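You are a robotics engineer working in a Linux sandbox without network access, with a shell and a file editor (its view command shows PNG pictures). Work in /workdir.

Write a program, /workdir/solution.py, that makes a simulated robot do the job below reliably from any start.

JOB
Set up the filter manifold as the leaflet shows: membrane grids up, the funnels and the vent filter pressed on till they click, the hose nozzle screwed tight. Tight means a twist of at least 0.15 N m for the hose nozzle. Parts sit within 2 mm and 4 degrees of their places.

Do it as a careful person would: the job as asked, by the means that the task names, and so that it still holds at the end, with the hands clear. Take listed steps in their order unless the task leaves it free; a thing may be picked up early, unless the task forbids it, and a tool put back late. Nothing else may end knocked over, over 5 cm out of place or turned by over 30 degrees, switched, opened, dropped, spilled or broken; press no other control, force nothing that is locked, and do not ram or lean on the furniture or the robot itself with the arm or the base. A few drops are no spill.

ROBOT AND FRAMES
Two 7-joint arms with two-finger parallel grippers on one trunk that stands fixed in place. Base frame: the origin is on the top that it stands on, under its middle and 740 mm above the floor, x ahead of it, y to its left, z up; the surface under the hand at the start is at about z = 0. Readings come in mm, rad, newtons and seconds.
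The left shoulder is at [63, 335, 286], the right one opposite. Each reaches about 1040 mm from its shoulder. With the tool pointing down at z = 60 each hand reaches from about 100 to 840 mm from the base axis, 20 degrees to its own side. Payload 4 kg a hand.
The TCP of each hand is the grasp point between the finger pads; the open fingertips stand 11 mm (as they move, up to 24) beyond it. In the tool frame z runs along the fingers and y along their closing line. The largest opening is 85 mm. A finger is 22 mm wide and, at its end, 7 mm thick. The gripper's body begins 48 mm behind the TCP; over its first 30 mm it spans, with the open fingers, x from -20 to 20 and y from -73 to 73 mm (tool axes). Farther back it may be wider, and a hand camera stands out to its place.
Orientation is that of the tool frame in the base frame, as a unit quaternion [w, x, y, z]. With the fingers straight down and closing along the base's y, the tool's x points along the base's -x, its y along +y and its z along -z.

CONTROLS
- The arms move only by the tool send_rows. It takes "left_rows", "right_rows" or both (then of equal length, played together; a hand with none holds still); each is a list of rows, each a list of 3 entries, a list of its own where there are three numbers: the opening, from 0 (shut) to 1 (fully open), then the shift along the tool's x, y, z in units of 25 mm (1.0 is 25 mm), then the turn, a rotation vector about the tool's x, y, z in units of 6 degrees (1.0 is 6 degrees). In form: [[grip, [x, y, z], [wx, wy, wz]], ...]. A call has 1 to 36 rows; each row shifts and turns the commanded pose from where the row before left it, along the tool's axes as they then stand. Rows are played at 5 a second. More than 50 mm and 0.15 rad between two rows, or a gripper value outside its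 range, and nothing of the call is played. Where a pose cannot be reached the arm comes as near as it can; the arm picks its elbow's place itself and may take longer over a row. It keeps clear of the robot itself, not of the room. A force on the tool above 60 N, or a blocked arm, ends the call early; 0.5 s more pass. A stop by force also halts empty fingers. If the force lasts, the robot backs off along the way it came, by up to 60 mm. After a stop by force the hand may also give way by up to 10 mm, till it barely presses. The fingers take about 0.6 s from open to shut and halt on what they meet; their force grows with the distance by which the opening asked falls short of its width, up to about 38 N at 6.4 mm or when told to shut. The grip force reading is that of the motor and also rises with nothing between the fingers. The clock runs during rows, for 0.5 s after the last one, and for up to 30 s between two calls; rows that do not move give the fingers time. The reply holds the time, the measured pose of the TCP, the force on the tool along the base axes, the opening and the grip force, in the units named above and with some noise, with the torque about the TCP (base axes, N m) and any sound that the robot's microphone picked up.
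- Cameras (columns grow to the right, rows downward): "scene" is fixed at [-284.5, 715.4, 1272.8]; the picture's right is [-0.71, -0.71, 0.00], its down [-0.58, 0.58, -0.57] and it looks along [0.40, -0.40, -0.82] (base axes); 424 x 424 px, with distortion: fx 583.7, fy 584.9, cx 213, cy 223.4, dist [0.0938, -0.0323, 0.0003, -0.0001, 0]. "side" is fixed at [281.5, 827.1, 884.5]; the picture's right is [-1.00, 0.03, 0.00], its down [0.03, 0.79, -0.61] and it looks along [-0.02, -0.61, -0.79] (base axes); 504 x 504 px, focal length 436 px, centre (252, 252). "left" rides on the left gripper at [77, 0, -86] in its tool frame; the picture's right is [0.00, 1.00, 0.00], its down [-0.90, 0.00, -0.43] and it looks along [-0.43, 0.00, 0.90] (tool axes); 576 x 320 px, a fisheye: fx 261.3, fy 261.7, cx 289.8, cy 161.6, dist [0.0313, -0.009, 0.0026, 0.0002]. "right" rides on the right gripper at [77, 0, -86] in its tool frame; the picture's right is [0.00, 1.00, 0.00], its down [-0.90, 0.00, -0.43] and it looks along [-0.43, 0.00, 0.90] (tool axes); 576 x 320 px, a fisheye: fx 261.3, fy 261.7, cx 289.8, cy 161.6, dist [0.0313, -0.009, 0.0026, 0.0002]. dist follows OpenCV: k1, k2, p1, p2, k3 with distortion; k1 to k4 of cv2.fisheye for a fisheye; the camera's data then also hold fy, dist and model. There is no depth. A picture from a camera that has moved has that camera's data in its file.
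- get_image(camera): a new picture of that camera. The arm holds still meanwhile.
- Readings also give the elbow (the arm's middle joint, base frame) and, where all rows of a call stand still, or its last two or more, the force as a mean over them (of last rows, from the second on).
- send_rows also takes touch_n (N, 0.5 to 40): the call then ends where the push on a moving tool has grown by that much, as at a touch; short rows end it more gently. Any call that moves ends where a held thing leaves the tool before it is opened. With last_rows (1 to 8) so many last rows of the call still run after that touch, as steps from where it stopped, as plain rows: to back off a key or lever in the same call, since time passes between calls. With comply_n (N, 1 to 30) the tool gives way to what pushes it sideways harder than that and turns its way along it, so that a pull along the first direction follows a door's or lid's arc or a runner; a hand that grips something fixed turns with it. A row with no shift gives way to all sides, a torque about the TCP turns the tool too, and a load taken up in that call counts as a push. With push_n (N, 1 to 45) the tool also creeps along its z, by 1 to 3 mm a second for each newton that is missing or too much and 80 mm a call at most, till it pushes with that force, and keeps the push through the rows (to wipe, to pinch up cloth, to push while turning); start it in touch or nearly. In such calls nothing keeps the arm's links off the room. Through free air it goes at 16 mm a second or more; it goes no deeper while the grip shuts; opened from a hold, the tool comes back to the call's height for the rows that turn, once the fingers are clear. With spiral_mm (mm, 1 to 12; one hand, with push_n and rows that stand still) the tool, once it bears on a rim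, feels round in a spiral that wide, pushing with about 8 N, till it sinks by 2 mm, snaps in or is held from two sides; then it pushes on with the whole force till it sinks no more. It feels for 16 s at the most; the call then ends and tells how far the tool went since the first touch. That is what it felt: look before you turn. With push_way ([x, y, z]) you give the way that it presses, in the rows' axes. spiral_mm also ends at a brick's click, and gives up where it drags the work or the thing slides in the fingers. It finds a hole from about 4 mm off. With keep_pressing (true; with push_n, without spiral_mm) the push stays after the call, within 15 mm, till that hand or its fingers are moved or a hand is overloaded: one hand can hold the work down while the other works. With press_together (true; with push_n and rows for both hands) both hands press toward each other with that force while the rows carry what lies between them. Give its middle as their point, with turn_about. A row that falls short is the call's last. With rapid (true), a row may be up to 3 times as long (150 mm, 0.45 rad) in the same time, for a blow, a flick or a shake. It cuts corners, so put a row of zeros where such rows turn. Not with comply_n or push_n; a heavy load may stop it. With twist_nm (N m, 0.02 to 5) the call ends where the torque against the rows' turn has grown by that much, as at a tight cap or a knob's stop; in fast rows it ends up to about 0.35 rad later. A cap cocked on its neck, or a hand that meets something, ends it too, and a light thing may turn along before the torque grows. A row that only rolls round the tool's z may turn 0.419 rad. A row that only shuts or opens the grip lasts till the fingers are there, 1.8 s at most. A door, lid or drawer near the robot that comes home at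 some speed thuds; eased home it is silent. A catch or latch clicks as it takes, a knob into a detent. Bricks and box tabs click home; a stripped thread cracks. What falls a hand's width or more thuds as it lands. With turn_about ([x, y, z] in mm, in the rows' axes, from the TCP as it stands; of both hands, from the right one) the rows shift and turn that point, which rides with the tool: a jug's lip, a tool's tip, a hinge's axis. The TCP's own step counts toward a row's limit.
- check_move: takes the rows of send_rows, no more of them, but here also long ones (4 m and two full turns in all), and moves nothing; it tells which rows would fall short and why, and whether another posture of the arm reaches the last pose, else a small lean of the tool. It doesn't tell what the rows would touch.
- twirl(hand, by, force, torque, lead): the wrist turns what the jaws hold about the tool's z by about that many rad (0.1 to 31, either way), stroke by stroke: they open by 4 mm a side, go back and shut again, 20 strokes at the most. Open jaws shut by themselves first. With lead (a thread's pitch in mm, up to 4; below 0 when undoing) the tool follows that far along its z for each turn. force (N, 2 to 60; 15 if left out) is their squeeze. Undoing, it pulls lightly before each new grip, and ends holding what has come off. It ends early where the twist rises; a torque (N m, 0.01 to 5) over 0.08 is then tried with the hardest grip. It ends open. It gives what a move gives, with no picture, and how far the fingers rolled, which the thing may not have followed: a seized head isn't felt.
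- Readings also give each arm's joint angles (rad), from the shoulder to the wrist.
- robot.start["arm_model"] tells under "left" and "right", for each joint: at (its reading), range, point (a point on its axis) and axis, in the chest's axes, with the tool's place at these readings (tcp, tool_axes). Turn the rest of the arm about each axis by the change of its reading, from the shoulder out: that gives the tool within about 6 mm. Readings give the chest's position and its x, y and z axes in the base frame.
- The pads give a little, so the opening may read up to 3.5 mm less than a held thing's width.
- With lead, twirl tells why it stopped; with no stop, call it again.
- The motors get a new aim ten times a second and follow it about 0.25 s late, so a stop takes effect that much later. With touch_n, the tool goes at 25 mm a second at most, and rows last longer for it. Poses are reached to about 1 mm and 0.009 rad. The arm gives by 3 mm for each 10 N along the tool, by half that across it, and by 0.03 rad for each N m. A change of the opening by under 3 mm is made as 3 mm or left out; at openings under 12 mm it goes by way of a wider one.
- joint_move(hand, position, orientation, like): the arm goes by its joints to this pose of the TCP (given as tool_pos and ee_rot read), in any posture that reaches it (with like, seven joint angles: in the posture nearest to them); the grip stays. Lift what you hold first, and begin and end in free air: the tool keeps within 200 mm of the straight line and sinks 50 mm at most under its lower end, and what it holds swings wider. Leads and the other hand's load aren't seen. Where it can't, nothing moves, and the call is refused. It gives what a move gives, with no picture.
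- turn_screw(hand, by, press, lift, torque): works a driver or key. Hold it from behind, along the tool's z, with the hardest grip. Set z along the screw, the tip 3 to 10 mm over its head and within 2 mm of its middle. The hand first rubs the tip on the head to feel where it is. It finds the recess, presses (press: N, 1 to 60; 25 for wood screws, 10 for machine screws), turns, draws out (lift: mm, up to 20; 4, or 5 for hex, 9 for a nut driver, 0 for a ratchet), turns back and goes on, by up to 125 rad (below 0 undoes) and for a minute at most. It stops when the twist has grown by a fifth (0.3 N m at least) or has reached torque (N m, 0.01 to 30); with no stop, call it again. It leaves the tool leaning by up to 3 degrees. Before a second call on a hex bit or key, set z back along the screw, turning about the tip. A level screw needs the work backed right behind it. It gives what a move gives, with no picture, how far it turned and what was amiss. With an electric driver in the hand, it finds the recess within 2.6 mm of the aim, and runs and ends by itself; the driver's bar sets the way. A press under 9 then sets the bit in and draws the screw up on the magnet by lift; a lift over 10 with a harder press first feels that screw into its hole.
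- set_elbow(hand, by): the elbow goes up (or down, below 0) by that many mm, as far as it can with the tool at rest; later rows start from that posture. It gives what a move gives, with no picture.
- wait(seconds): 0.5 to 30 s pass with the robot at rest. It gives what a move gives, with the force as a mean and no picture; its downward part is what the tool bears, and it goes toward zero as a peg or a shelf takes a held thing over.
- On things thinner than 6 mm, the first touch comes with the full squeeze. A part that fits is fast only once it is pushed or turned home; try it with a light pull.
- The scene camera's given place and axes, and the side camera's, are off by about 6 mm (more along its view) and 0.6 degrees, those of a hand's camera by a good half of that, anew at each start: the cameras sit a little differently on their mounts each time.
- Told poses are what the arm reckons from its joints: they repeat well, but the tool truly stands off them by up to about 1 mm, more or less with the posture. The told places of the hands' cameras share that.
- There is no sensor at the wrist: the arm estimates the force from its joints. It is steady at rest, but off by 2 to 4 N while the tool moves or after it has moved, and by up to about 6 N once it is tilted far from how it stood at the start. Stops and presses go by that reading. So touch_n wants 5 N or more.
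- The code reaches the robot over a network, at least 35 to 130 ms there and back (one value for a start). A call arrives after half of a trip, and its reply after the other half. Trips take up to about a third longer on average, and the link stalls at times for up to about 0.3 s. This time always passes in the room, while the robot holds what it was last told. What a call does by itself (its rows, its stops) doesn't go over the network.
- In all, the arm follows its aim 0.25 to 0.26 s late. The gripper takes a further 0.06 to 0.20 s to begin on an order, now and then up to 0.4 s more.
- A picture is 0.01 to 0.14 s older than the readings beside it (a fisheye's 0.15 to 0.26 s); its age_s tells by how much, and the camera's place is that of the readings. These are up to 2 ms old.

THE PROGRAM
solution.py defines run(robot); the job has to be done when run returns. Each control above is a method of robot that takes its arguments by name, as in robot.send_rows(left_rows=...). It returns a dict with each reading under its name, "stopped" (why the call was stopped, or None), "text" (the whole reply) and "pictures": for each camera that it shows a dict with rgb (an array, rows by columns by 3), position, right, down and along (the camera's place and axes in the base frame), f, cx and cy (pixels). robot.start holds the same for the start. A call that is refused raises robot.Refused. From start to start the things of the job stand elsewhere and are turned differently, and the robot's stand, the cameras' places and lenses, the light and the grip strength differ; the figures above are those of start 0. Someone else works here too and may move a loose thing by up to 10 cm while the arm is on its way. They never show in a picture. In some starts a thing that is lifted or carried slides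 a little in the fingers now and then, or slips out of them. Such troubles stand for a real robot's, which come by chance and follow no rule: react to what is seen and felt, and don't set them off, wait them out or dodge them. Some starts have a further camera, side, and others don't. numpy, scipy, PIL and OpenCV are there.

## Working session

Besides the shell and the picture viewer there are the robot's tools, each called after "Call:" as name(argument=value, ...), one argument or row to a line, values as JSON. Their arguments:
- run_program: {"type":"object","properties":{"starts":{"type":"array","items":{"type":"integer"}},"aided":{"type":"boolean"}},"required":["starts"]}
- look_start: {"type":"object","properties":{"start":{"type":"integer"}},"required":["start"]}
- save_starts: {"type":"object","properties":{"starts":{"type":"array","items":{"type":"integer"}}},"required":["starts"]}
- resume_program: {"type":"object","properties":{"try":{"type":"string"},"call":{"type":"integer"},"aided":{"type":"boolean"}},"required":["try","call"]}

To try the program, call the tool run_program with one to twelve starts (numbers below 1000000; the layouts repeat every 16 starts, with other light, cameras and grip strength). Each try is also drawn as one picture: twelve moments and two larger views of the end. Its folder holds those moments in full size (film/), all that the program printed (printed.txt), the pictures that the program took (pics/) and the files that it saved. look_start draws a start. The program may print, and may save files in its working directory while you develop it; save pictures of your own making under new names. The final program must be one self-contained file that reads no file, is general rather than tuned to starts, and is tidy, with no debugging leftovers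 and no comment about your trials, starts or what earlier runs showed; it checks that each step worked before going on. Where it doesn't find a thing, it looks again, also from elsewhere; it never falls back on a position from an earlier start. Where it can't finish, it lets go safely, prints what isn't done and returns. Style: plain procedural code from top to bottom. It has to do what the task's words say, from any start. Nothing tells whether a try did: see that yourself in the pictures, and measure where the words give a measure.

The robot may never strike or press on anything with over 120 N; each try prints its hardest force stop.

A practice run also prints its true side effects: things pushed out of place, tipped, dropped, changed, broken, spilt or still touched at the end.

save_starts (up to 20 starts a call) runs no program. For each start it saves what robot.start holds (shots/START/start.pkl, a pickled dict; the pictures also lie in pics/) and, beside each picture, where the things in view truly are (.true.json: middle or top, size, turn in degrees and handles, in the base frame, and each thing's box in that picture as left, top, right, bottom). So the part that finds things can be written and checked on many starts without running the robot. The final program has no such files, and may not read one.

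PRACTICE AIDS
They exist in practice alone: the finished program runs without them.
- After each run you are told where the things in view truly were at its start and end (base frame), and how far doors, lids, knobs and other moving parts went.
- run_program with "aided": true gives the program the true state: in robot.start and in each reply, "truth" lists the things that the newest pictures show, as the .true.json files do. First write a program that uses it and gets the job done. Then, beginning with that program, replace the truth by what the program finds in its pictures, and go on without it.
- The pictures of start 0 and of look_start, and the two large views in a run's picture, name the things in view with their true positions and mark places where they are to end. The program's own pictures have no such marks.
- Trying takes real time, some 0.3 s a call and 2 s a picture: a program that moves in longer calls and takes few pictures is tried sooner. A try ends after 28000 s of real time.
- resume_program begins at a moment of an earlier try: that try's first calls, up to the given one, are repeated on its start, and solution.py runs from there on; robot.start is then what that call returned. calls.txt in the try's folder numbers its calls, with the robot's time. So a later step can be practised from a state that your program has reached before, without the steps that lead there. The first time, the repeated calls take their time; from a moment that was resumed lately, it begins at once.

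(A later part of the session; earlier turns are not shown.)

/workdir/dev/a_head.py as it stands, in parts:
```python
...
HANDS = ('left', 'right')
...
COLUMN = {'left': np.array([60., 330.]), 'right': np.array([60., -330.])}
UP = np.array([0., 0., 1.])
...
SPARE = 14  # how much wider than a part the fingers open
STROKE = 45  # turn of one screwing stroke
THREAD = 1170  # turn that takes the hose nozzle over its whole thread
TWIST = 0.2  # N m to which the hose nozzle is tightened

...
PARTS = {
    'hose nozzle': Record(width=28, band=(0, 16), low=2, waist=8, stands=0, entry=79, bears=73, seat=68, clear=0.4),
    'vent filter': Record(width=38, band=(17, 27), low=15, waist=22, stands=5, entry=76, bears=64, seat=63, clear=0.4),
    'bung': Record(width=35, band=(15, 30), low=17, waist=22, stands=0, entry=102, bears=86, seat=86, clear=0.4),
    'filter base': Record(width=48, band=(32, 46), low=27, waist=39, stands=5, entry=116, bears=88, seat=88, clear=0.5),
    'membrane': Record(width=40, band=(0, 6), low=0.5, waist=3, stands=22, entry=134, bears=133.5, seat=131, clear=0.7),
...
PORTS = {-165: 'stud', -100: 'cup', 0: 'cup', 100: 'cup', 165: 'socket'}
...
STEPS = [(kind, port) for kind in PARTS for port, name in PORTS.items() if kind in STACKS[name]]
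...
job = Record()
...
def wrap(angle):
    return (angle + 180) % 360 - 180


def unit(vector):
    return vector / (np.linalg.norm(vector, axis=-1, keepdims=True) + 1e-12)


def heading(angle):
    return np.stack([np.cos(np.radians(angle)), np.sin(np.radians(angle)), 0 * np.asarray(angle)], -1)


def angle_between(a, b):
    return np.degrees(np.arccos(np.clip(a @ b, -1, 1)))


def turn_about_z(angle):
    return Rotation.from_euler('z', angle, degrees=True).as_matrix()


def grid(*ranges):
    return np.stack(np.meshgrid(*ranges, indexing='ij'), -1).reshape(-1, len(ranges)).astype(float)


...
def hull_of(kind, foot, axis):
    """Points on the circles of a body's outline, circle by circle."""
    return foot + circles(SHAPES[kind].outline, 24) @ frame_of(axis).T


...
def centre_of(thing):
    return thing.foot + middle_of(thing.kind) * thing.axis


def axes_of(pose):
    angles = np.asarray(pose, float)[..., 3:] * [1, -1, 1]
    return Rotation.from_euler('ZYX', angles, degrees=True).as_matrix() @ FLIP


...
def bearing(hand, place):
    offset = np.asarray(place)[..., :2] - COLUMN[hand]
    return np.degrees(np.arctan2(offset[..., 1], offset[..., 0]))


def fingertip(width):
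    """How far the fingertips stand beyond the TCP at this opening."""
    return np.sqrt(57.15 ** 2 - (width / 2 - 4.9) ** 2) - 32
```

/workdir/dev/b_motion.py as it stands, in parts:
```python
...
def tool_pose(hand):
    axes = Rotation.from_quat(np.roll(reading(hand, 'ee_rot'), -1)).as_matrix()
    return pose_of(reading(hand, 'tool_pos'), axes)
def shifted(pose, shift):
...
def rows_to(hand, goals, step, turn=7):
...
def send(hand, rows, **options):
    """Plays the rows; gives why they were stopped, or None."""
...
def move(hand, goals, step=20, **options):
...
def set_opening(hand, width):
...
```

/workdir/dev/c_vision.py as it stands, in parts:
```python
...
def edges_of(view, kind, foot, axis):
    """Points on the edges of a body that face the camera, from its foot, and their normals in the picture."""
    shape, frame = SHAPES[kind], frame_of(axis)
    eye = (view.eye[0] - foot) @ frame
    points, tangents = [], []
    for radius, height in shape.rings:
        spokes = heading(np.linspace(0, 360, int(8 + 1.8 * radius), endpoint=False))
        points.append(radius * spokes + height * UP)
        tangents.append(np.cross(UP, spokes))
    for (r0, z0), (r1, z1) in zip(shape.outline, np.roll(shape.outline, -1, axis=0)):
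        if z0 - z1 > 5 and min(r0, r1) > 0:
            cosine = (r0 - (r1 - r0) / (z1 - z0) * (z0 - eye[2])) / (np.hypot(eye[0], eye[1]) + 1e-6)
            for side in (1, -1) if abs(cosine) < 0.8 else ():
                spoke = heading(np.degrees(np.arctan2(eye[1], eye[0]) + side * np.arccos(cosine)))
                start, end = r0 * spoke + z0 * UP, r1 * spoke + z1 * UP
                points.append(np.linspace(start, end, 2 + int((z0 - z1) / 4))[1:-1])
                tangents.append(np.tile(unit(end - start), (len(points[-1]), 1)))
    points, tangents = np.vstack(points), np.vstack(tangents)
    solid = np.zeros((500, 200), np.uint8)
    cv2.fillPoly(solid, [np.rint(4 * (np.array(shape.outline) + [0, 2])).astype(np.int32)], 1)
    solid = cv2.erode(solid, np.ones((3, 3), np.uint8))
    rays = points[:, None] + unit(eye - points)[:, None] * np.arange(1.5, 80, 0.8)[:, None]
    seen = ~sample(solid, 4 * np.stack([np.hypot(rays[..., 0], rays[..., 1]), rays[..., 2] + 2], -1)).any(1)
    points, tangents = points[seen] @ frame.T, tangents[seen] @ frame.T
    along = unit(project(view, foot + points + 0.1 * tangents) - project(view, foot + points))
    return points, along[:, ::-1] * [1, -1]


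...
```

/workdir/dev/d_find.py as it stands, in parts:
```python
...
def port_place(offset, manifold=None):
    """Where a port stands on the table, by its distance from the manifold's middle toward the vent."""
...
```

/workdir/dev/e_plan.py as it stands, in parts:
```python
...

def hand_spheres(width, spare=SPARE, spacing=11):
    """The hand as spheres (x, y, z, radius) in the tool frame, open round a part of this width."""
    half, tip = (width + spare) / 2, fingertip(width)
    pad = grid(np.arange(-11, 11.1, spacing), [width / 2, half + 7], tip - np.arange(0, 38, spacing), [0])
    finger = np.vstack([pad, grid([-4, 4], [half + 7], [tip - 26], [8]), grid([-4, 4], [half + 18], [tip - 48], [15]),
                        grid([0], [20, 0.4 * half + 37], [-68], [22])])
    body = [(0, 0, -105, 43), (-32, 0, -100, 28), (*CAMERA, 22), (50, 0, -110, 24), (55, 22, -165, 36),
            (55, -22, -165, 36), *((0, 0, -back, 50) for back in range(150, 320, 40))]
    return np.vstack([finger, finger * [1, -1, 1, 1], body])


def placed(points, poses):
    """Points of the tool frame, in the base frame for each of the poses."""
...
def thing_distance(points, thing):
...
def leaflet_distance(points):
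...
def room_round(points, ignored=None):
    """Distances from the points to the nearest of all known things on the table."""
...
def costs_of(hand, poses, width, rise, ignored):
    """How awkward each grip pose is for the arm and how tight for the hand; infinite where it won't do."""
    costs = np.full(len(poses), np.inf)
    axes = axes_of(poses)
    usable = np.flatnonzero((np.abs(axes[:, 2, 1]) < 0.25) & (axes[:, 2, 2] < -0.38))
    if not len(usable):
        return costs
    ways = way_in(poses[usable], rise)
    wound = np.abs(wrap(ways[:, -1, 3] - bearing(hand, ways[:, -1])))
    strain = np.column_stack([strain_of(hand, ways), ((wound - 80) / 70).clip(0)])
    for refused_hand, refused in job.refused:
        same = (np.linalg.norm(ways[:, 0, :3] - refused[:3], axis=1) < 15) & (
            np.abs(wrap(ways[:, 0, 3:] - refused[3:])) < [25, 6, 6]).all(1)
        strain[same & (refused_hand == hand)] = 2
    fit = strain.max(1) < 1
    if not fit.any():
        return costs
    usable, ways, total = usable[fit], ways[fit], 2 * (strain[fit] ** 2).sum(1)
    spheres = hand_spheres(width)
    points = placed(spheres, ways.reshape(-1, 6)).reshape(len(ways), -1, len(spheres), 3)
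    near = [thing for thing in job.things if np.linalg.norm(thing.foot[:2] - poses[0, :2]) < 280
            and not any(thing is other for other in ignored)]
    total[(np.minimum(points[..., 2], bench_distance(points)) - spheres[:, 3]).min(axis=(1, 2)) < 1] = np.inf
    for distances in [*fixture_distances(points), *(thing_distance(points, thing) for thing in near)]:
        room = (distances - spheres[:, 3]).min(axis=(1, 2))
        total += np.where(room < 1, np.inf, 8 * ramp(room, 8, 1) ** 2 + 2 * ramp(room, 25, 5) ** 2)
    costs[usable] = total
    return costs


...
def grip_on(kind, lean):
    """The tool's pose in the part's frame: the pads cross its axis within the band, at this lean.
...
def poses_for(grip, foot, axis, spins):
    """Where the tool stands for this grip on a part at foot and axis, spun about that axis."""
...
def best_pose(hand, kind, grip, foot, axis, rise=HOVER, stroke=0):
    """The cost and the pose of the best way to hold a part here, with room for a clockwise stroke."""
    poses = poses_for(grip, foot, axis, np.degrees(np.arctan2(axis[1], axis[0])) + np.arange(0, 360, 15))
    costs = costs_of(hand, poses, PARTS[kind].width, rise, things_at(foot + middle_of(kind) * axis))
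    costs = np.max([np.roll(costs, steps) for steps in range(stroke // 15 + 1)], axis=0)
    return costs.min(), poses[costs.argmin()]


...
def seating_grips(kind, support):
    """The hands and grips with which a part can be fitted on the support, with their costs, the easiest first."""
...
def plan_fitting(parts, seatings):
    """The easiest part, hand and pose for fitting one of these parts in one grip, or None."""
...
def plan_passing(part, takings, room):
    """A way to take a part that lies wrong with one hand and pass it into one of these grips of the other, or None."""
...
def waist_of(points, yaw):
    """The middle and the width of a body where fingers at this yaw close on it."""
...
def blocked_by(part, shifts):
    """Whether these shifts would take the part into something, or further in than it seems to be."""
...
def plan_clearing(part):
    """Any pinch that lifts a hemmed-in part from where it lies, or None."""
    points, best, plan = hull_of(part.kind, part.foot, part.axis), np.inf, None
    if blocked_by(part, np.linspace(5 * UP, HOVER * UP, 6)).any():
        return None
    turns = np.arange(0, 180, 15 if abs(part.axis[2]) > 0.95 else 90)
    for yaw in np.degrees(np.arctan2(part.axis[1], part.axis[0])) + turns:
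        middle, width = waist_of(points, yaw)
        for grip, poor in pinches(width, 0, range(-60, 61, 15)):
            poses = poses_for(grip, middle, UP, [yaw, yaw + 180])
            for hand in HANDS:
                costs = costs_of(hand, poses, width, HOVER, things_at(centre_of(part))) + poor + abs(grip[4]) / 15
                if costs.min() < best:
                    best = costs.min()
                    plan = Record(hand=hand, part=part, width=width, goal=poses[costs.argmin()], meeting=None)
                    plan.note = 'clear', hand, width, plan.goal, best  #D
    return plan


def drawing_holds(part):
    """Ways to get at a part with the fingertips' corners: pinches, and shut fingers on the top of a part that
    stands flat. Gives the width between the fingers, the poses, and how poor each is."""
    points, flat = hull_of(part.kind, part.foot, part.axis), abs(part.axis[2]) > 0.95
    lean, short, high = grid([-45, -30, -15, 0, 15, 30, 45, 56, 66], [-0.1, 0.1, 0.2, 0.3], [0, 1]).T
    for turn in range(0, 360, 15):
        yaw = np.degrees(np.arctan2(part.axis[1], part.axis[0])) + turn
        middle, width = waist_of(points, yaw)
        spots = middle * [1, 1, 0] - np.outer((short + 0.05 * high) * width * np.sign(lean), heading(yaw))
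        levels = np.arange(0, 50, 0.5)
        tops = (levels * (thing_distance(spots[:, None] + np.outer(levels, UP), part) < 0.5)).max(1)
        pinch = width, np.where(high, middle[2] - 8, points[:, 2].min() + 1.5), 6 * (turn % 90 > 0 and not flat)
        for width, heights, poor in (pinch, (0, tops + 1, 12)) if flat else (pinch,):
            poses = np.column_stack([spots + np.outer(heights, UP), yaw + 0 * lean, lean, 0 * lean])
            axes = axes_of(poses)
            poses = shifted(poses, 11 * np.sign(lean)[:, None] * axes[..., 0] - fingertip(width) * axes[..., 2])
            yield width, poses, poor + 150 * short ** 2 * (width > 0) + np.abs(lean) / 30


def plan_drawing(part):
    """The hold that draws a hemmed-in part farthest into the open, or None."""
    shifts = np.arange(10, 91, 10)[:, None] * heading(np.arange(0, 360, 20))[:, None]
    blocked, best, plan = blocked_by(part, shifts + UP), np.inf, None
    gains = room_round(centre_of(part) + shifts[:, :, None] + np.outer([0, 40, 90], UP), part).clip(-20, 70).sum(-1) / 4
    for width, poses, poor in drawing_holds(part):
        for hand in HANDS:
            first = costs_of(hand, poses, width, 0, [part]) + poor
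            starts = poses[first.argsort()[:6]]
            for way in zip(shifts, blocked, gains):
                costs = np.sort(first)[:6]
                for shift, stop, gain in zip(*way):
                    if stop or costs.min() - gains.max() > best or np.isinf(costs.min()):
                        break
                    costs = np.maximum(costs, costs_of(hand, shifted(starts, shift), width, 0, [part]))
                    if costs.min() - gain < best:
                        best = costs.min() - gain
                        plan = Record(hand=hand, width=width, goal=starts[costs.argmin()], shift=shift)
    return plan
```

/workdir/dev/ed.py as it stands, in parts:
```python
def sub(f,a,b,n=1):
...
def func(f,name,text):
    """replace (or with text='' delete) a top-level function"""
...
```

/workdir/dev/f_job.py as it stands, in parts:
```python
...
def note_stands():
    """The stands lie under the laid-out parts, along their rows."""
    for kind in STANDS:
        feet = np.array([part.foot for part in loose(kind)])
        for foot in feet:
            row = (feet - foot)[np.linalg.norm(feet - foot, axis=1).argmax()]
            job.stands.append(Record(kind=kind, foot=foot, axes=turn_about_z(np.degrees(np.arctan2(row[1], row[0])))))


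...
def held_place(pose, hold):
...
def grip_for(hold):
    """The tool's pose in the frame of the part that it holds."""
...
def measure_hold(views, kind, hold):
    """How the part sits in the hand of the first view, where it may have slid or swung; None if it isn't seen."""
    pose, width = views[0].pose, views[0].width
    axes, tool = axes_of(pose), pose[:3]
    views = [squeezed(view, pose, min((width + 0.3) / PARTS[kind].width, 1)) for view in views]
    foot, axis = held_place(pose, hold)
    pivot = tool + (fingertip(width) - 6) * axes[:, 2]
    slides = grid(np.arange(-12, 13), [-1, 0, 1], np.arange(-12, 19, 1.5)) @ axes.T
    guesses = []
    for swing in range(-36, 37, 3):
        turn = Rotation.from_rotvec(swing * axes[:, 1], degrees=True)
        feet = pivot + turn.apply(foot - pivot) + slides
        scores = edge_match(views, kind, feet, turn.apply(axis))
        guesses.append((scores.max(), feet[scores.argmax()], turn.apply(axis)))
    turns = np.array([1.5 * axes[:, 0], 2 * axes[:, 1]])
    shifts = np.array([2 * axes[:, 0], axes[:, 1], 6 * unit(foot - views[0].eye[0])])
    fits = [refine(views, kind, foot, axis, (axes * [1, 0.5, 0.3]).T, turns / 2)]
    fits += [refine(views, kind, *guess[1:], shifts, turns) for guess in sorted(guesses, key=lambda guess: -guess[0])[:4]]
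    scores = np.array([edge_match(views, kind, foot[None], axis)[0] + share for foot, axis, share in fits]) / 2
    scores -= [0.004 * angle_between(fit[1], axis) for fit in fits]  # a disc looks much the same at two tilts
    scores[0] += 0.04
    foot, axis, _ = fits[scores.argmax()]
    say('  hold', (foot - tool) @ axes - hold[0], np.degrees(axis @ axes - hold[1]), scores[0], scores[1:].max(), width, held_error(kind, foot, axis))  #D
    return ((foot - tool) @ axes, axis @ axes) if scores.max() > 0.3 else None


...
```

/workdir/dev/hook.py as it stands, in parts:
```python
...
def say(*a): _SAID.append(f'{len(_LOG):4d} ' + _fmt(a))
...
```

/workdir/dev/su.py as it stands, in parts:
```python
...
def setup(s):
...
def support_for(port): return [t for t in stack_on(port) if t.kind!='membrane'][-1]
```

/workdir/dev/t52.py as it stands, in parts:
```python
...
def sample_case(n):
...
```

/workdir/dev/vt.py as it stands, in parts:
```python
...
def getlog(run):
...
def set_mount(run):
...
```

```bash
cd /workdir/dev; cat ed.py; mkdir -p old/v049; cp a_head.py b_motion.py c_vision.py d_find.py e_plan.py f_job.py old/v049/; cat d_find.py | sed -n 1,160p; cat x_drop.py x_under.py
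```

```text
def sub(f,a,b,n=1):
    s=open(f).read(); assert s.count(a)==n,(f,a,s.count(a)); open(f,'w').write(s.replace(a,b))
def func(f,name,text):
    """replace (or with text='' delete) a top-level function"""
    import re
    s=open(f).read(); m=re.search(r'^def '+name+r'\(.*?(?=^(def |# ---)|\Z)',s,re.S|re.M); assert m,name
    t=text.strip('\n')+'\n'+('\n\n' if m.end()<len(s) else '') if text else ''
    open(f,'w').write(s[:m.start()]+t+s[m.end():])


# ---------------------------------------------------------------- finding things

def nearest_views(views, place, count):
    """The nearest views in which neither the fingers nor an arm's column hide this place."""
    usable = []
    for view in views:
        ray = np.linspace(place, view.place, 20)
        hidden = any((np.linalg.norm(ray[:, :2] - column, axis=1) < 50).any() for column in COLUMN.values())
        if not hidden and sample(view.free, project(view, place + circles([(15, 0)], 6))).sum() >= 4:
            usable.append(view)
    return sorted(usable, key=lambda view: np.linalg.norm(view.place - place))[:count]


def coloured_patches(views, kind, height):
    """Middles of the 30 mm squares of the table over which the colour of this kind shows."""
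    xs, ys = np.arange(-57, 600, 6), np.arange(-837, 840, 6)
    places = grid(xs, ys, [height])
    total = weight = 0
    for view in views:
        pixels = project(view, places)
        counts = sample(view.free, pixels) / np.linalg.norm(places - view.place, axis=1) ** 2
        total, weight = total + counts * sample(view.cues[SHAPES[kind].colour], pixels), weight + counts
    level = cv2.blur((total / (weight + 1e-9)).reshape(len(xs), len(ys)), (3, 3))
    level = level.reshape(-1, 5, len(ys) // 5, 5).max(axis=(1, 3))
    return grid(xs[2::5], ys[2::5], [height])[level.ravel() > 0.45]


def best_near(views, kind, foot, axis, reach, step):
    """The best matching foot within a level square round the given one, and its score."""
    offsets = np.arange(-reach, reach + 0.01, step)
    feet = foot + grid(offsets, offsets, [0])
    scores = match(views, kind, feet, axis)
    return scores.max(), feet[scores.argmax()]


def find_all(views, kind, rests, patches, view_count):
    """Things of this kind over the patches, the clearest first. A rest is an axis and a foot height."""
    found = []
    for patch in patches:
        near = nearest_views(views, patch, view_count)
        for axis, height in rests if near else ():
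            foot = np.append((patch - middle_of(kind) * axis)[:2], height)
            score, foot = best_near(near, kind, foot, axis, 15, 2)
            score *= (len(near) / view_count) ** 0.25
            found.append(Record(kind=kind, foot=foot, axis=axis, port=None, score=score))
    kept = []
    for thing in sorted(found, key=lambda thing: -thing.score):
        if thing.score > 0.15 and all(np.linalg.norm(centre_of(thing) - centre_of(other)) > 25 for other in kept):
            kept.append(thing)
    return kept


def rests_of(kind):
    """The axes and foot heights with which a part can rest on the table or in its stand."""
    outline = np.array(SHAPES[kind].outline, np.float32)
    hull = cv2.convexHull(np.vstack([outline, outline * np.float32([-1, 1])]))[:, 0].astype(float)
    rests = [(UP, PARTS[kind].stands)] if PARTS[kind].stands else []
    for start, end in zip(hull, np.roll(hull, -1, axis=0)):
        outward = unit(end - start)[::-1] * [1, -1]
        if np.linalg.norm(end - start) > 12 and outward[0] > -0.01:
            headings = heading(np.arange(0, 360, 20 if outward[0] > 0.01 else 360))
            rests += [(outward[0] * way - outward[1] * UP, outward @ start) for way in headings]
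    return rests


def fit_freely(views, kind, place):
    """The best fitting pose of a part that lies in any way near this place."""
    blurred = [Record(**{**vars(view), 'directions': cv2.GaussianBlur(view.directions, (0, 0), 2)}) for view in views]
    centres = place + grid(np.arange(-18, 19, 3), np.arange(-18, 19, 3), np.arange(-15, 26, 5))
    guesses, fits = [], []
    for tilt in np.radians(np.arange(0, 91 if kind == 'membrane' else 181, 15)):
        for way in heading(np.linspace(0, 360, int(1 + 26 * np.sin(tilt)), endpoint=False)):
            axis = np.sin(tilt) * way + np.cos(tilt) * UP
            feet = centres - middle_of(kind) * axis
            feet = feet[feet[:, 2] > -3 - hull_of(kind, 0, axis)[:, 2].min()]
            if len(feet):
                scores = match(blurred, kind, feet, axis)
                guesses.append((scores.max(), feet[scores.argmax()], axis))
    for _, foot, axis in sorted(guesses, key=lambda guess: -guess[0])[:20]:
        for _ in range(2):
            foot, axis, _ = refine(views, kind, foot, axis, 3 * np.eye(3), 8 * frame_of(axis).T[:2])
        fits.append(Record(kind=kind, foot=foot, axis=axis, port=None, score=match(views, kind, foot[None], axis)[0]))
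    return max(fits, key=lambda fit: fit.score)


def port_place(offset, manifold=None):
    """Where a port stands on the table, by its distance from the manifold's middle toward the vent."""
    x, y, angle = job.manifold if manifold is None else manifold
    return np.array([x, y, 0]) + np.multiply.outer(offset, heading(angle))


def find_manifold(views):
    """The manifold's x, y and heading, from three cups in a row 100 mm apart; None if there are none."""
    cups = find_all(views, 'cup', [(UP, 0)], coloured_patches(views, 'cup', 102), 1)[:12]
    best, manifold = 0.9, None
    for first in cups:
        for last in cups:
            span, middle = last.foot - first.foot, (last.foot + first.foot) / 2
            if abs(np.linalg.norm(span) - 200) < 14 and span[1] > 0:
                score = first.score + last.score + max(
                    cup.score * (np.linalg.norm(cup.foot - middle) < 10) for cup in cups)
                if score > best:
                    best, manifold = score, np.append(middle[:2], np.degrees(np.arctan2(span[1], span[0])))
    return manifold


def calibrate(hand, views):
    """Fits the camera's mount and the manifold to the cups in the views; says whether they agree."""
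    for reach in (14, 5, 3):
        sightings = []
        for view in views:
            for offset in (-100, 0, 100):
                top = port_place(offset) + 102 * UP
                if nearest_views([view], top, 1) and angle_between(unit(view.place - top), UP) < 52:
                    _, foot = best_near([view], 'cup', port_place(offset), UP, reach, 1)
                    foot, _, share = refine([view], 'cup', foot, UP, np.diag([5, 5, reach / 2]))
                    if share > 0.45:
                        sightings.append((view, offset, project(view, foot + 102 * UP)))
        if len(sightings) < 6:
            return False

        def misses(values):
            errors = [(project(view, port_place(offset, values[6:]) + 102 * UP, eye_of(view, values[:6])) - pixel)
                      * np.linalg.norm(view.place - port_place(offset) - 102 * UP) / view.focal
                      for view, offset, pixel in sightings]
            return np.concatenate([*errors, values[:6] / [16, 16, 16, 1, 1, 1]])

        fit = least_squares(misses, np.concatenate([job.mount[hand], job.manifold]), loss='soft_l1', f_scale=0.7)
        job.mount[hand], job.manifold = fit.x[:6], fit.x[6:]
        for view in views:
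            view.eye = eye_of(view, job.mount[hand])
    return np.median(np.abs(fit.fun[:-6])) < 0.7


def leaflet_frame(leaflet):
    """The middle of the leaflet's front edge, and its axes: backward, along that edge, up."""
    return np.append(leaflet[:2], 0), np.stack([heading(leaflet[2]), heading(leaflet[2] + 90), UP], 1)


def find_leaflet(views):
    """The x and y of the middle of the leaflet's front edge, and the heading of its slope."""
    paper = grid([8, 30, 60], np.linspace(-200, 200, 7), [0])
    paper[:, 2] = 1.38 * paper[:, 0]
    beside = np.vstack([grid([-10], np.linspace(-200, 200, 7), [0]), grid([0], [-225, 225], [0])])
    places = grid(np.arange(330, 560, 8), np.arange(-480, 481, 16), [0])
    best, leaflet = -np.inf, None
    for angle in range(-24, 25, 3):
        points = places[:, None] + np.vstack([paper, beside]) @ leaflet_frame([0, 0, angle])[1].T
        total = count = 0
        for view in views:
            pixels = project(view, points)
            free = sample(view.free, pixels)
            total, count = total + free * (sample(view.cues['white'], pixels) - 0.4), count + free
        level = total / np.maximum(count, 1)
        scores = level[:, :len(paper)].sum(1) - 2 * level[:, len(paper):].sum(1)
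        if scores.max() > best:
            best, leaflet = scores.max(), np.append(places[scores.argmax(), :2], angle)
    return leaflet

# ---- experiment: drop parts on the way
_send, _line_up = send, line_up
_D = Record(armed=False)
def screw_home(plan): return True
def line_up(plan, support):
    kind = plan.part.kind
    if _D.left.get(kind, 0) > 0:
        _D.left[kind] -= 1
        _D.armed, _D.kind = True, kind
        _D.phase = _D.rng.choice(['carry', 'carry', 'carry', 'carry', 'near'])
    try: return _line_up(plan, support)
    finally: _D.armed = False
def send(hand, rows, **options):
    names = [f.name for f in _tb.extract_stack()]
    if _D.armed and len(rows) > 2 and (('carry' in names and 'move' not in names) if _D.phase == 'carry' else 'settle' in names):
        _D.armed = False
        k = int(_D.rng.integers(0, len(rows) - 1)); w = min(PARTS[_D.kind].width + 8, 85) / 85
        _send(hand, rows[:k] + [[w, *r[1:]] for r in rows[k:k + 3]] + [[w, [0, 0, 0], [0, 0, 0]]] * 3)
        job.lost_at = reading(hand, 'tool_pos')
        _send(hand, still_rows(hand, 3))
        say('  DROPPED', _D.kind, _D.phase, job.lost_at)
        job.reply['stopped'] = 'the held thing left the tool'
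        return job.reply['stopped']
    return _send(hand, rows, **options)
_run0 = _run
def _run(robot):
    _D.rng = np.random.default_rng(int(robot.start['pictures']['left']['rgb'].sum()) % 100000)
    _D.left = {k: 1 for k in PARTS}
    _run0(robot)

# ---- experiment: put parts under the pipe
_D = Record()
def screw_home(plan): return True
_fit_part = fit_part
def fit_part(kind, port):
    if _D.left.get(kind, 0) <= 0: return _fit_part(kind, port)
    _D.left[kind] -= 1
    for _ in range(12):
        T = port_place(0) + turn_about_z(job.manifold[2]) @ [_D.rng.uniform(-150, 150), _D.rng.uniform(-24, -12) * _D.rng.choice([1, 1, -1]), 0]
        if kind == 'hose nozzle': T = T + unit(turn_about_z(job.manifold[2])[:, 1] * np.sign((T - port_place(0)) @ turn_about_z(job.manifold[2])[:, 1])) * 9
        ghost = Record(kind=kind, foot=T, axis=UP, port=None)
        d = plan_drawing(ghost)
        if not d or np.linalg.norm(d.shift) < 55: continue
        there = Record(kind=kind, foot=T + d.shift, axis=UP, port=None)
        S = [(c, h, grip_on(kind, l)) for h in HANDS for l in (0, 8, 16, 24, 32) for c in [best_pose(h, kind, grip_on(kind, l), there.foot + 1.5 * UP, UP)[0]]]
        plan = plan_fitting(loose(kind), S)
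        if plan: break
    else: return say('  no place')
    if not pick_up(plan): _D.left[kind] += 1; return
    cost, goal = best_pose(plan.hand, kind, grip_for(plan.hold), there.foot + 1.2 * UP, UP)
    travel(plan.hand, shifted(goal, HOVER * UP)); settle(plan.hand, shifted(goal, 10 * UP)); settle(plan.hand, goal); let_go(plan.hand, plan.width + 3)
    hand, back = d.hand, -40 * axes_of(d.goal)[:, 2]; job.opening[hand] = d.width + SPARE; g = shifted(d.goal, d.shift)
    travel(hand, shifted(g, back)); settle(hand, shifted(g, back)); move(hand, g, 5, touch_n=8); set_opening(hand, 0); w = reading(hand, 'grip_width')
    nudge(hand, -d.shift, 5, touch_n=15); set_opening(hand, d.width + SPARE); nudge(hand, back, 10)
    job.lost_at = T + _D.rng.normal(0, 40, 3)
    say('  HIDDEN', kind, T, (T - port_place(0)) @ turn_about_z(job.manifold[2]), w, d.goal)
_steps_left = steps_left
def steps_left(): return [s for s in _steps_left() if s[0] != 'funnel']
_run0 = _run
def _run(robot):
    _D.rng = np.random.default_rng(int(robot.start['pictures']['left']['rgb'].sum()) % 100000)
    _D.left = {'hose nozzle': 1, 'bung': 2, 'membrane': 2}
    _run0(robot)
```

```bash
cd /workdir/dev; cat > /tmp/e1.py <<'E'
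from ed import *
func('f_job.py','screw_home','''
def screw_home(plan):
    """Turns the held part clockwise, stroke by stroke, over its whole thread and till three strokes
    in a row meet the twist; says whether they did. Such a stroke is kept short, as the pads slide in it."""
    hand, grip, start = plan.hand, grip_for(plan.hold), tool_pose(plan.hand)
    stroke = poses_for(grip, held_place(start, plan.hold)[0], UP, start[3] - grip[3] - np.arange(0, STROKE + 1, 5))
    turned = tight = 0
    log = ''  #D
    while turned < 2 * THREAD:
        tight = tight + 1 if send(hand, rows_to(hand, stroke[2], 10, 1.5), twist_nm=TWIST) else 0
        log += str(tight)  #D
        way = stroke[:5] if tight else stroke
        move(hand, way[3:])
        turned += 5 * (len(way) - 1)
        if tight >= 3 and turned >= THREAD:
            say('  screwed', log)  #D
            return True
        set_opening(hand, plan.width + 9)
        move(hand, way[::-1])
        move(hand, stroke[0])
        set_opening(hand, 0)
    say('  NOT SCREWED', log)  #D
    return False
''')
sub('a_head.py','THREAD = 1170','THREAD = 1125')
sub('f_job.py','''    foot, axis, _ = fits[scores.argmax()]
    say('  hold',''','''    gripped, (foot, axis, _) = foot + np.mean(PARTS[kind].band) * axis, fits[scores.argmax()]
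    if len(views) == 1:  # one picture tells the distance only roughly, and a part seldom slides sideways
        ray, slide = unit(gripped - views[0].place), foot + np.mean(PARTS[kind].band) * axis - gripped
        foot = foot - ray * np.clip(0.5 * slide[:2] @ ray[:2] / (ray[:2] @ ray[:2] + 0.15), -2, 2)
    say('  hold',''')
E
PYTHONPATH=. python3 /tmp/e1.py; export OMP_NUM_THREADS=1 OPENBLAS_NUM_THREADS=1; (python3 t65.py 0 & python3 t65.py 1; wait); python3 t67.py | grep " 0 [0-9]"
```

```text
hose nozzle 0 28 mean [-0.24 -0.28] sd [0.73 0.84] rms 1.17 p90 1.80 max 2.50 z -0.28 0.59
vent filter 0 28 mean [ 0.24 -0.2 ] sd [0.73 0.97] rms 1.25 p90 1.90 max 3.11 z -0.18 0.41
bung 0 82 mean [-0.27 -0.03] sd [1.01 0.57] rms 1.19 p90 1.85 max 2.70 z -0.20 0.67
filter base 0 84 mean [-0.09 -0.16] sd [0.76 0.52] rms 0.94 p90 1.47 max 2.50 z -0.41 0.74
membrane 0 84 mean [-0.35 -0.09] sd [0.56 0.47] rms 0.82 p90 1.24 max 1.77 z -0.12 0.59
funnel 0 82 mean [0.61 0.01] sd [0.74 0.53] rms 1.09 p90 1.61 max 3.32 z 0.26 1.83
```

```bash
cd /workdir/dev; cat > /tmp/e2.py <<'E'
from ed import *
sub('e_plan.py','''    spheres = hand_spheres(width)
    points = placed(spheres, ways''','''    spheres = hand_spheres(width, SPARE * (width > 0))
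    points = placed(spheres, ways''')
sub('e_plan.py','def hand_spheres(width, spare=SPARE, spacing=11):','def hand_spheres(width, spare, spacing=11):')
func('e_plan.py','drawing_holds','''
def edge_poses(spots, yaw, lean, width):
    """Poses that set the fingertips' lowest edge on these spots."""
    poses = np.column_stack([spots, yaw + 0 * lean, lean, 0 * lean])
    axes = axes_of(poses)
    return shifted(poses, 11 * np.sign(lean)[:, None] * axes[..., 0] - fingertip(width) * axes[..., 2])


def drawing_holds(part, ways):
    """Pinches by the fingertips' corners, and shut fingers on a part's top. Gives how the part is held, the width
    between the fingers, the poses, how poor each is, and the ways that it can go: a lying part only lengthwise."""
    points, flat = hull_of(part.kind, part.foot, part.axis), abs(part.axis[2]) > 0.95
    lean, short, high = grid(LEANS, [-0.1, 0.1, 0.2, 0.3], [0, 1]).T
    for turn in range(0, 360, 15):
        yaw = yaw_of(part.axis) + turn
        middle, width = waist_of(points, yaw)
        spots = middle * [1, 1, 0] - np.outer((short + 0.05 * high) * width * np.sign(lean), heading(yaw))
        heights = np.where(high, middle[2] - 8, points[:, 2].min() + 1.5)
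        poor = 150 * short ** 2 + 6 * (turn % 90 > 0 and not flat) + np.abs(lean) / 30
        yield 'pinch', width, edge_poses(spots + np.outer(heights, UP), yaw, lean, width), poor, ways
        if abs(part.axis[2]) < 0.1:
            spots = centre_of(part) * [1, 1, 0] + np.outer(short * width * (2 * high - 1), heading(yaw_of(part.axis)))
        if not 0.1 <= abs(part.axis[2]) <= 0.95:
            levels = np.arange(0, 70, 0.5)
            tops = (levels * (thing_distance(spots[:, None] + np.outer(levels, UP), part) < 0.5)).max(1)
            poor = np.where(tops > points[:, 2].max() - 2 if not flat else tops > 0, 12 + np.abs(lean) / 30, np.inf)
            yield 'press', 0, edge_poses(spots + np.outer(tops + 1, UP), yaw, lean, 0), poor, ways[::1 if flat else 9]


def pushing_holds(part, ways):
    """Shut fingers set behind a part, for each way that it may be pushed; given as the drawing holds are."""
    turn, lean, height = grid(range(0, 360, 30), LEANS, [2, max(centre_of(part)[2] - 8, 4)]).T
    spheres, backs = hand_spheres(0, 0), np.arange(60, 0, -2)
    for way in ways:
        poses = edge_poses(centre_of(part) * [1, 1, 0] + np.outer(height, UP), way + turn, lean, 0)
        poses = shifted(poses[:, None], -np.outer(backs, heading(way)))
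        touching = (thing_distance(placed(spheres, poses), part) - spheres[:, 3]).min(-1) < 3
        last = touching.argmax(1) - 1
        yield 'push', 0, poses[np.arange(len(poses)), last], np.where(last < 0, np.inf, 16 + np.abs(lean) / 30), [way]
''')
func('e_plan.py','plan_drawing','''
def plan_drawing(part):
    """The hold that draws or pushes a hemmed-in part farthest into the open, or None."""
    ways, best, plan, runs = yaw_of(part.axis) + np.arange(0, 360, 20), np.inf, None, {}
    for way in ways:
        shifts = np.outer(np.arange(10, 91, 10), heading(way))
        shifts = shifts[~np.logical_or.accumulate(blocked_by(part, shifts + UP))]
        rooms = room_round(centre_of(part) + shifts[:, None] + np.outer([0, 40, 90], UP), part)
        runs[way] = list(zip(shifts, rooms.clip(-20, 70).sum(-1) / 4))
    open_ways = [way for way in ways if runs[way]]
    for how, width, poses, poor, its_ways in [*drawing_holds(part, ways), *pushing_holds(part, open_ways)]:
        for hand in HANDS:
            first = costs_of(hand, poses, width, 0, [part]) + poor
            starts = poses[first.argsort()[:6]]
            for way in its_ways:
                costs = np.sort(first)[:6]
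                for shift, gain in runs[way]:
                    if costs.min() - max(gain for _, gain in runs[way]) >= best:
                        break
                    costs = np.maximum(costs, costs_of(hand, shifted(starts, shift), width, 0, [part]))
                    if costs.min() - gain < best:
                        best = costs.min() - gain
                        plan = Record(hand=hand, how=how, width=width, goal=starts[costs.argmin()], shift=shift)
    return plan
''')
sub('a_head.py','''def angle_between(''','''def yaw_of(vector):
    return np.degrees(np.arctan2(vector[..., 1], vector[..., 0]))


def angle_between(''')
sub('a_head.py','''    offset = np.asarray(place)[..., :2] - COLUMN[hand]
    return np.degrees(np.arctan2(offset[..., 1], offset[..., 0]))''','''    return yaw_of(np.asarray(place)[..., :2] - COLUMN[hand])''')
sub('a_head.py','''TWIST = 0.2''','''LEANS = (-45, -30, -15, 0, 15, 30, 45, 56, 66)  # at which the fingertips may reach for a hemmed-in part
TWIST = 0.2''')
sub('e_plan.py','np.degrees(np.arctan2(axis[1], axis[0]))','yaw_of(axis)')
sub('e_plan.py','np.degrees(np.arctan2(part.axis[1], part.axis[0]))','yaw_of(part.axis)')
sub('f_job.py','np.degrees(np.arctan2(row[1], row[0]))','yaw_of(row)')
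sub('d_find.py','np.degrees(np.arctan2(span[1], span[0]))','yaw_of(span)')
sub('c_vision.py','np.degrees(np.arctan2(eye[1], eye[0]) + side * np.arccos(cosine))','yaw_of(eye) + side * np.degrees(np.arccos(cosine))')
E
PYTHONPATH=. python3 /tmp/e2.py; grep -n "hand_spheres(" *.py | grep -v "^t\|^x_"
cat > t68.py <<'E'
from t52 import *
def chain(part,step):
    out=[]
    for _ in range(4):
        seatings=seating_grips(part.kind,support_for(step[1]))
        if plan_fitting([part],seatings): return out+['direct']
        if plan_passing(part,seatings,4): return out+['pass']
        job.leaflet[0] -= min(leaflet_distance(hull_of(part.kind, part.foot, part.axis)).min(), 0) / 0.81
        if part.axis[2]<.9 and plan_passing(part,[(0,h,grip_on(part.kind,0)) for h in HANDS],2.5): return out+['upright']
        if plan_clearing(part): return out+['clear']
        t=time.time(); d=plan_drawing(part)
        if not d: return out+['NONE']
        out.append('%s %s %d@%d lean %d (%ds)'%(d.how,d.hand[0],round(np.linalg.norm(d.shift)),wrap(yaw_of(d.shift)-job.manifold[2]),d.goal[4],time.time()-t))
        part.foot=part.foot+d.shift-3*unit(d.shift)*(d.how=='push')
    return out+['STUCK']
if __name__=='__main__':
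  for n in eval(sys.argv[1]):
    s,part,step,hit=sample_case(n); c=centre_of(part)
    print(n,part.kind,c.round(),'tilt',round(angle_between(part.axis,UP)),((c-port_place(0))@turn_about_z(job.manifold[2])).round()[:2],*chain(part,step),sep=' ',flush=True)
E
export OMP_NUM_THREADS=1 OPENBLAS_NUM_THREADS=1
N=$(cat /tmp/mc0.txt /tmp/mc1.txt | grep -v Counter | grep "NONE\|draw \(9\|10\|20\) " | cut -d' ' -f1 | tr '\n' ','); echo $N > /tmp/none.txt
(python3 t68.py "[$N][::2]" > /tmp/o0.txt & python3 t68.py "[$N][1::2]" > /tmp/o1.txt; wait); cat /tmp/o0.txt /tmp/o1.txt
```

```text
e_plan.py:5:def hand_spheres(width, spare, spacing=11):
e_plan.py:108:    spheres = hand_spheres(width, SPARE * (width > 0))
e_plan.py:201:    spheres, ways, rooms = hand_spheres(width, 10, 5.5), np.arange(0, 61, 15)[:, None], []
e_plan.py:304:    spheres, backs = hand_spheres(0, 0), np.arange(60, 0, -2)
f_job.py:470:    spheres = np.vstack([hand_spheres(plan.width, 0), np.column_stack([hull, np.zeros(len(hull))])])Traceback (most recent call last):
  File "/workdir/dev/t68.py", line 19, in <module>
    print(n,part.kind,c.round(),'tilt',round(angle_between(part.axis,UP)),((c-port_place(0))@turn_about_z(job.manifold[2])).round()[:2],*chain(part,step),sep=' ',flush=True)
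                                                                                                                                         ~~~~~^^^^^^^^^^^
  File "/workdir/dev/t68.py", line 11, in chain
    t=time.time(); d=plan_drawing(part)
                     ~~~~~~~~~~~~^^^^^^
  File "e_plan", line 322, in plan_drawing
  File "e_plan", line 308, in pushing_holds
  File "e_plan", line 18, in placed
  File "a_head", line 158, in axes_of
  File "scipy/spatial/transform/_rotation.pyx", line 1428, in scipy.spatial.transform._rotation.Rotation.from_euler
  File "scipy/spatial/transform/_rotation.pyx", line 541, in scipy.spatial.transform._rotation._format_angles
ValueError: Expected `angles` to be at most 2-dimensional with width equal to number of axes specified, got (216, 30, 3) for shape
Traceback (most recent call last):
  File "/workdir/dev/t68.py", line 19, in <module>
    print(n,part.kind,c.round(),'tilt',round(angle_between(part.axis,UP)),((c-port_place(0))@turn_about_z(job.manifold[2])).round()[:2],*chain(part,step),sep=' ',flush=True)
                                                                                                                                         ~~~~~^^^^^^^^^^^
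  File "/workdir/dev/t68.py", line 11, in chain
    t=time.time(); d=plan_drawing(part)
                     ~~~~~~~~~~~~^^^^^^
  File "e_plan", line 322, in plan_drawing
  File "e_plan", line 308, in pushing_holds
  File "e_plan", line 18, in placed
  File "a_head", line 158, in axes_of
  File "scipy/spatial/transform/_rotation.pyx", line 1428, in scipy.spatial.transform._rotation.Rotation.from_euler
  File "scipy/spatial/transform/_rotation.pyx", line 541, in scipy.spatial.transform._rotation._format_angles
ValueError: Expected `angles` to be at most 2-dimensional with width equal to number of axes specified, got (216, 30, 3) for shape
```

```bash
cd /workdir/dev; cat > /tmp/e3.py <<'E'
from ed import *
sub('e_plan.py','''    spheres, backs = hand_spheres(0, 0), np.arange(60, 0, -2)
    for way in ways:
        poses = edge_poses(centre_of(part) * [1, 1, 0] + np.outer(height, UP), way + turn, lean, 0)
        poses = shifted(poses[:, None], -np.outer(backs, heading(way)))
        touching = (thing_distance(placed(spheres, poses), part) - spheres[:, 3]).min(-1) < 3
        last = touching.argmax(1) - 1
        yield 'push', 0, poses[np.arange(len(poses)), last], np.where(last < 0, np.inf, 16 + np.abs(lean) / 30), [way]
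''','''    spheres = hand_spheres(0, 0)
    for way in ways:
        poses = edge_poses(centre_of(part) * [1, 1, 0] + np.outer(height, UP), way + turn, lean, 0)
        backs = np.outer(np.arange(-60, 0, 2), heading(way))
        gaps = thing_distance(placed(spheres, poses) + backs[:, None, None], part) - spheres[:, 3]
        last_clear = (gaps.min(-1) < 3).argmax(0) - 1
        poor = np.where(last_clear < 0, np.inf, 16 + np.abs(lean) / 30)
        yield 'push', 0, shifted(poses, backs[last_clear]), poor, [way]
''')
E
PYTHONPATH=. python3 /tmp/e3.py
export OMP_NUM_THREADS=1 OPENBLAS_NUM_THREADS=1; N=$(cat /tmp/none.txt)
(python3 t68.py "[$N][::2]" > /tmp/o0.txt & python3 t68.py "[$N][1::2]" > /tmp/o1.txt; wait); cat /tmp/o0.txt /tmp/o1.txt
```

```text
1008 bung [177. 185.  14.] tilt 0 [21. 22.] pinch r 20@94 lean -30 (8s) direct
1042 funnel [ 186. -358.   28.] tilt 89 [-156.   54.] press r 40@27 lean -45 (4s) press r 90@27 lean -45 (6s) clear
1051 bung [213. -14.  15.] tilt 180 [72. -1.] push l 10@126 lean -30 (10s) push r 10@86 lean -30 (10s) push l 10@-94 lean -15 (10s) push r 10@86 lean -30 (10s) STUCK
1055 filter base [267. 362.  24.] tilt 58 [152. -35.] push l 10@-4 lean -30 (3s) push l 10@-4 lean -30 (3s) NONE
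1082 funnel [ 121. -267.   28.] tilt 89 [-139.   56.] press r 60@36 lean -45 (4s) clear
1119 bung [260. 357.  17.] tilt 90 [145.  12.] NONE
1144 bung [134. 323.  16.] tilt 68 [99. 94.] push l 20@-164 lean -45 (3s) push l 40@-24 lean -45 (4s) push l 10@-144 lean -45 (4s) push l 10@-164 lean -45 (4s) STUCK
1157 bung [190. 264.  17.] tilt 90 [102.  15.] NONE
1170 bung [168. -97.  17.] tilt 90 [35. 27.] NONE
1188 bung [181. 305.  14.] tilt 0 [142.  27.] NONE
1195 funnel [ 186. -347.   28.] tilt 89 [-145.   53.] press r 30@27 lean -45 (4s) press r 90@27 lean -45 (6s) clear
1201 bung [254. 264.  15.] tilt 180 [166. -11.] push l 20@67 lean -30 (7s) NONE
1209 membrane [192.  15.   3.] tilt 180 [-88.   3.] NONE
1221 filter base [163. -89.   7.] tilt 180 [-106.   20.] press l 30@-178 lean -30 (7s) press l 80@102 lean 15 (6s) pass
1242 bung [191. 273.  15.] tilt 180 [56. 32.] press r 80@136 lean 15 (7s) pass
1258 bung [209. 223.  16.] tilt 68 [116.   9.] push r 10@93 lean -45 (4s) push r 10@-47 lean 15 (5s) NONE
1018 membrane [247.  73.   3.] tilt 180 [-25.   6.] push r 10@-93 lean -30 (11s) push r 10@127 lean -45 (12s) push r 10@-73 lean -30 (11s) push r 10@127 lean -45 (12s) STUCK
1044 hose nozzle [ 192. -159.   14.] tilt 90 [-169.  -23.] push r 10@162 lean -30 (7s) push r 10@82 lean -30 (6s) push r 10@102 lean -15 (6s) push r 10@102 lean -30 (5s) STUCK
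1053 filter base [169.  10.  24.] tilt 58 [-9. 35.] push r 40@-178 lean -30 (5s) push r 10@-178 lean -30 (5s) push r 10@-178 lean -30 (5s) push l 10@2 lean -30 (5s) STUCK
1060 funnel [ 216. -210.   28.] tilt 89 [-124.   10.] pinch l 20@-174 lean -45 (7s) pinch l 10@-94 lean -45 (7s) pinch l 90@6 lean -45 (6s) pinch l 10@-54 lean -45 (7s) STUCK
1094 bung [233. 154.  15.] tilt 180 [156.   2.] push l 10@92 lean -30 (9s) push r 20@-107 lean -30 (8s) push r 10@-88 lean -30 (10s) push l 20@92 lean -15 (10s) STUCK
1137 bung [238. 388.  17.] tilt 90 [173.  37.] press l 10@135 lean -15 (3s) press r 40@135 lean 15 (4s) press l 20@135 lean -45 (5s) clear
1153 bung [208. 248.  17.] tilt 90 [142.  12.] NONE
1161 bung [146. 354.  17.] tilt 90 [188.  65.] press l 90@34 lean -45 (4s) clear
1184 funnel [ 217. -133.   34.] tilt 0 [-47.   4.] push l 30@-94 lean -30 (12s) pinch r 70@-94 lean -30 (13s) direct
1190 bung [189. -25.  17.] tilt 90 [109.  14.] NONE
1199 funnel [ 117. -277.   28.] tilt 89 [-149.   58.] press l 20@56 lean -30 (4s) pinch l 60@15 lean -15 (5s) pass
1208 bung [218.  21.  17.] tilt 90 [22. 13.] NONE
1210 membrane [237. -19.   3.] tilt 180 [-125.   15.] push r 10@-110 lean -30 (12s) push l 10@-71 lean 15 (12s) NONE
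1238 funnel [ 133. -390.   28.] tilt 89 [-260.   31.] pinch r 10@-124 lean -30 (4s) press r 40@-84 lean -30 (5s) clear
1247 filter base [234. 321.  24.] tilt 58 [107.  35.] NONE
1290 membrane [ 180. -191.    3.] tilt 180 [-57.   5.] push l 10@-103 lean -15 (9s) push r 10@76 lean -30 (9s) push l 10@-103 lean -15 (9s) push r 10@76 lean -30 (9s) STUCK
```

```bash
cd /workdir/dev; cp e_plan.py /tmp/e_plan_push.py; cat > /tmp/e3.py <<'E'
from ed import *
sub('e_plan.py','np.outer(np.arange(10, 91, 10), heading(way))','np.outer([10, 14, 18, 24, 30, 40, 50, 60, 70, 80, 90], heading(way))')
sub('e_plan.py','(gaps.min(-1) < 3)','(gaps.min(-1) < 2)')
E
PYTHONPATH=. python3 /tmp/e3.py
export OMP_NUM_THREADS=1 OPENBLAS_NUM_THREADS=1; N=$(cat /tmp/o0.txt /tmp/o1.txt | grep "NONE\|STUCK" | cut -d' ' -f1 | tr '\n' ',')
(python3 t68.py "[$N][::2]" > /tmp/p0.txt & python3 t68.py "[$N][1::2]" > /tmp/p1.txt; wait); cat /tmp/p0.txt /tmp/p1.txt
cat > t69.py <<'E'
from t68 import *
run='049_start85'; setup(5); L=getlog(run); set_mount(run)
job.things=[Record(kind=k,foot=port_place(o),axis=UP,port=o) for o,k in PORTS.items()]
for k,p in STEPS[:-1]: job.things.append(Record(kind=k,foot=port_place(p)+PARTS[k].seat*UP,axis=UP,port=p))
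part=Record(kind='funnel',foot=np.array([13.2,-266.7,27.8]),axis=unit(np.array([-.83,-.56,0.01])),port=None); job.things.append(part)
print(chain(part,STEPS[-1]),centre_of(part))
E
python3 t69.py
```

```text
1051 bung [213. -14.  15.] tilt 180 [72. -1.] push r 14@106 lean -30 (11s) push l 10@-74 lean -15 (11s) push r 10@106 lean -30 (11s) push l 10@-74 lean -15 (11s) STUCK
1119 bung [260. 357.  17.] tilt 90 [145.  12.] NONE
1157 bung [190. 264.  17.] tilt 90 [102.  15.] NONE
1188 bung [181. 305.  14.] tilt 0 [142.  27.] NONE
1209 membrane [192.  15.   3.] tilt 180 [-88.   3.] NONE
1018 membrane [247.  73.   3.] tilt 180 [-25.   6.] push r 14@-73 lean -30 (13s) press l 80@-13 lean -45 (13s) pinch l 70@-93 lean -30 (12s) pass
1053 filter base [169.  10.  24.] tilt 58 [-9. 35.] push r 40@-178 lean -30 (6s) push r 10@-178 lean -30 (6s) push r 10@-178 lean -30 (6s) push l 14@2 lean -30 (6s) STUCK
1094 bung [233. 154.  15.] tilt 180 [156.   2.] push l 10@92 lean -30 (9s) push r 24@-88 lean -30 (10s) push l 24@72 lean -30 (11s) push r 18@-68 lean -30 (9s) STUCK
1190 bung [189. -25.  17.] tilt 90 [109.  14.] NONE
1210 membrane [237. -19.   3.] tilt 180 [-125.   15.] NONE
1290 membrane [ 180. -191.    3.] tilt 180 [-57.   5.] NONE
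1055 filter base [267. 362.  24.] tilt 58 [152. -35.] push l 14@-4 lean -30 (3s) NONE
1144 bung [134. 323.  16.] tilt 68 [99. 94.] push l 24@-164 lean -45 (3s) pinch r 24@-144 lean -15 (5s) pinch r 10@-164 lean -15 (5s) pinch r 14@176 lean -15 (5s) STUCK
1170 bung [168. -97.  17.] tilt 90 [35. 27.] NONE
1201 bung [254. 264.  15.] tilt 180 [166. -11.] push l 18@67 lean -30 (8s) NONE
1258 bung [209. 223.  16.] tilt 68 [116.   9.] push r 10@93 lean -45 (4s) push r 10@-47 lean 15 (5s) NONE
1044 hose nozzle [ 192. -159.   14.] tilt 90 [-169.  -23.] push r 10@162 lean -30 (8s) push r 10@82 lean -30 (6s) push r 10@102 lean -15 (6s) push r 10@102 lean -30 (6s) STUCK
1060 funnel [ 216. -210.   28.] tilt 89 [-124.   10.] pinch l 18@-174 lean -45 (7s) pinch l 10@-94 lean -45 (7s) pinch l 90@6 lean -45 (7s) pinch l 10@-74 lean -45 (8s) STUCK
1153 bung [208. 248.  17.] tilt 90 [142.  12.] NONE
1208 bung [218.  21.  17.] tilt 90 [22. 13.] NONE
1247 filter base [234. 321.  24.] tilt 58 [107.  35.] NONE
['push r 50@127 lean -45 (3s)', 'press l 10@127 lean 30 (3s)', 'press l 10@127 lean 15 (3s)', 'pinch l 10@147 lean 15 (3s)', 'STUCK'] [ -76.4  -331.28   28.14]
```

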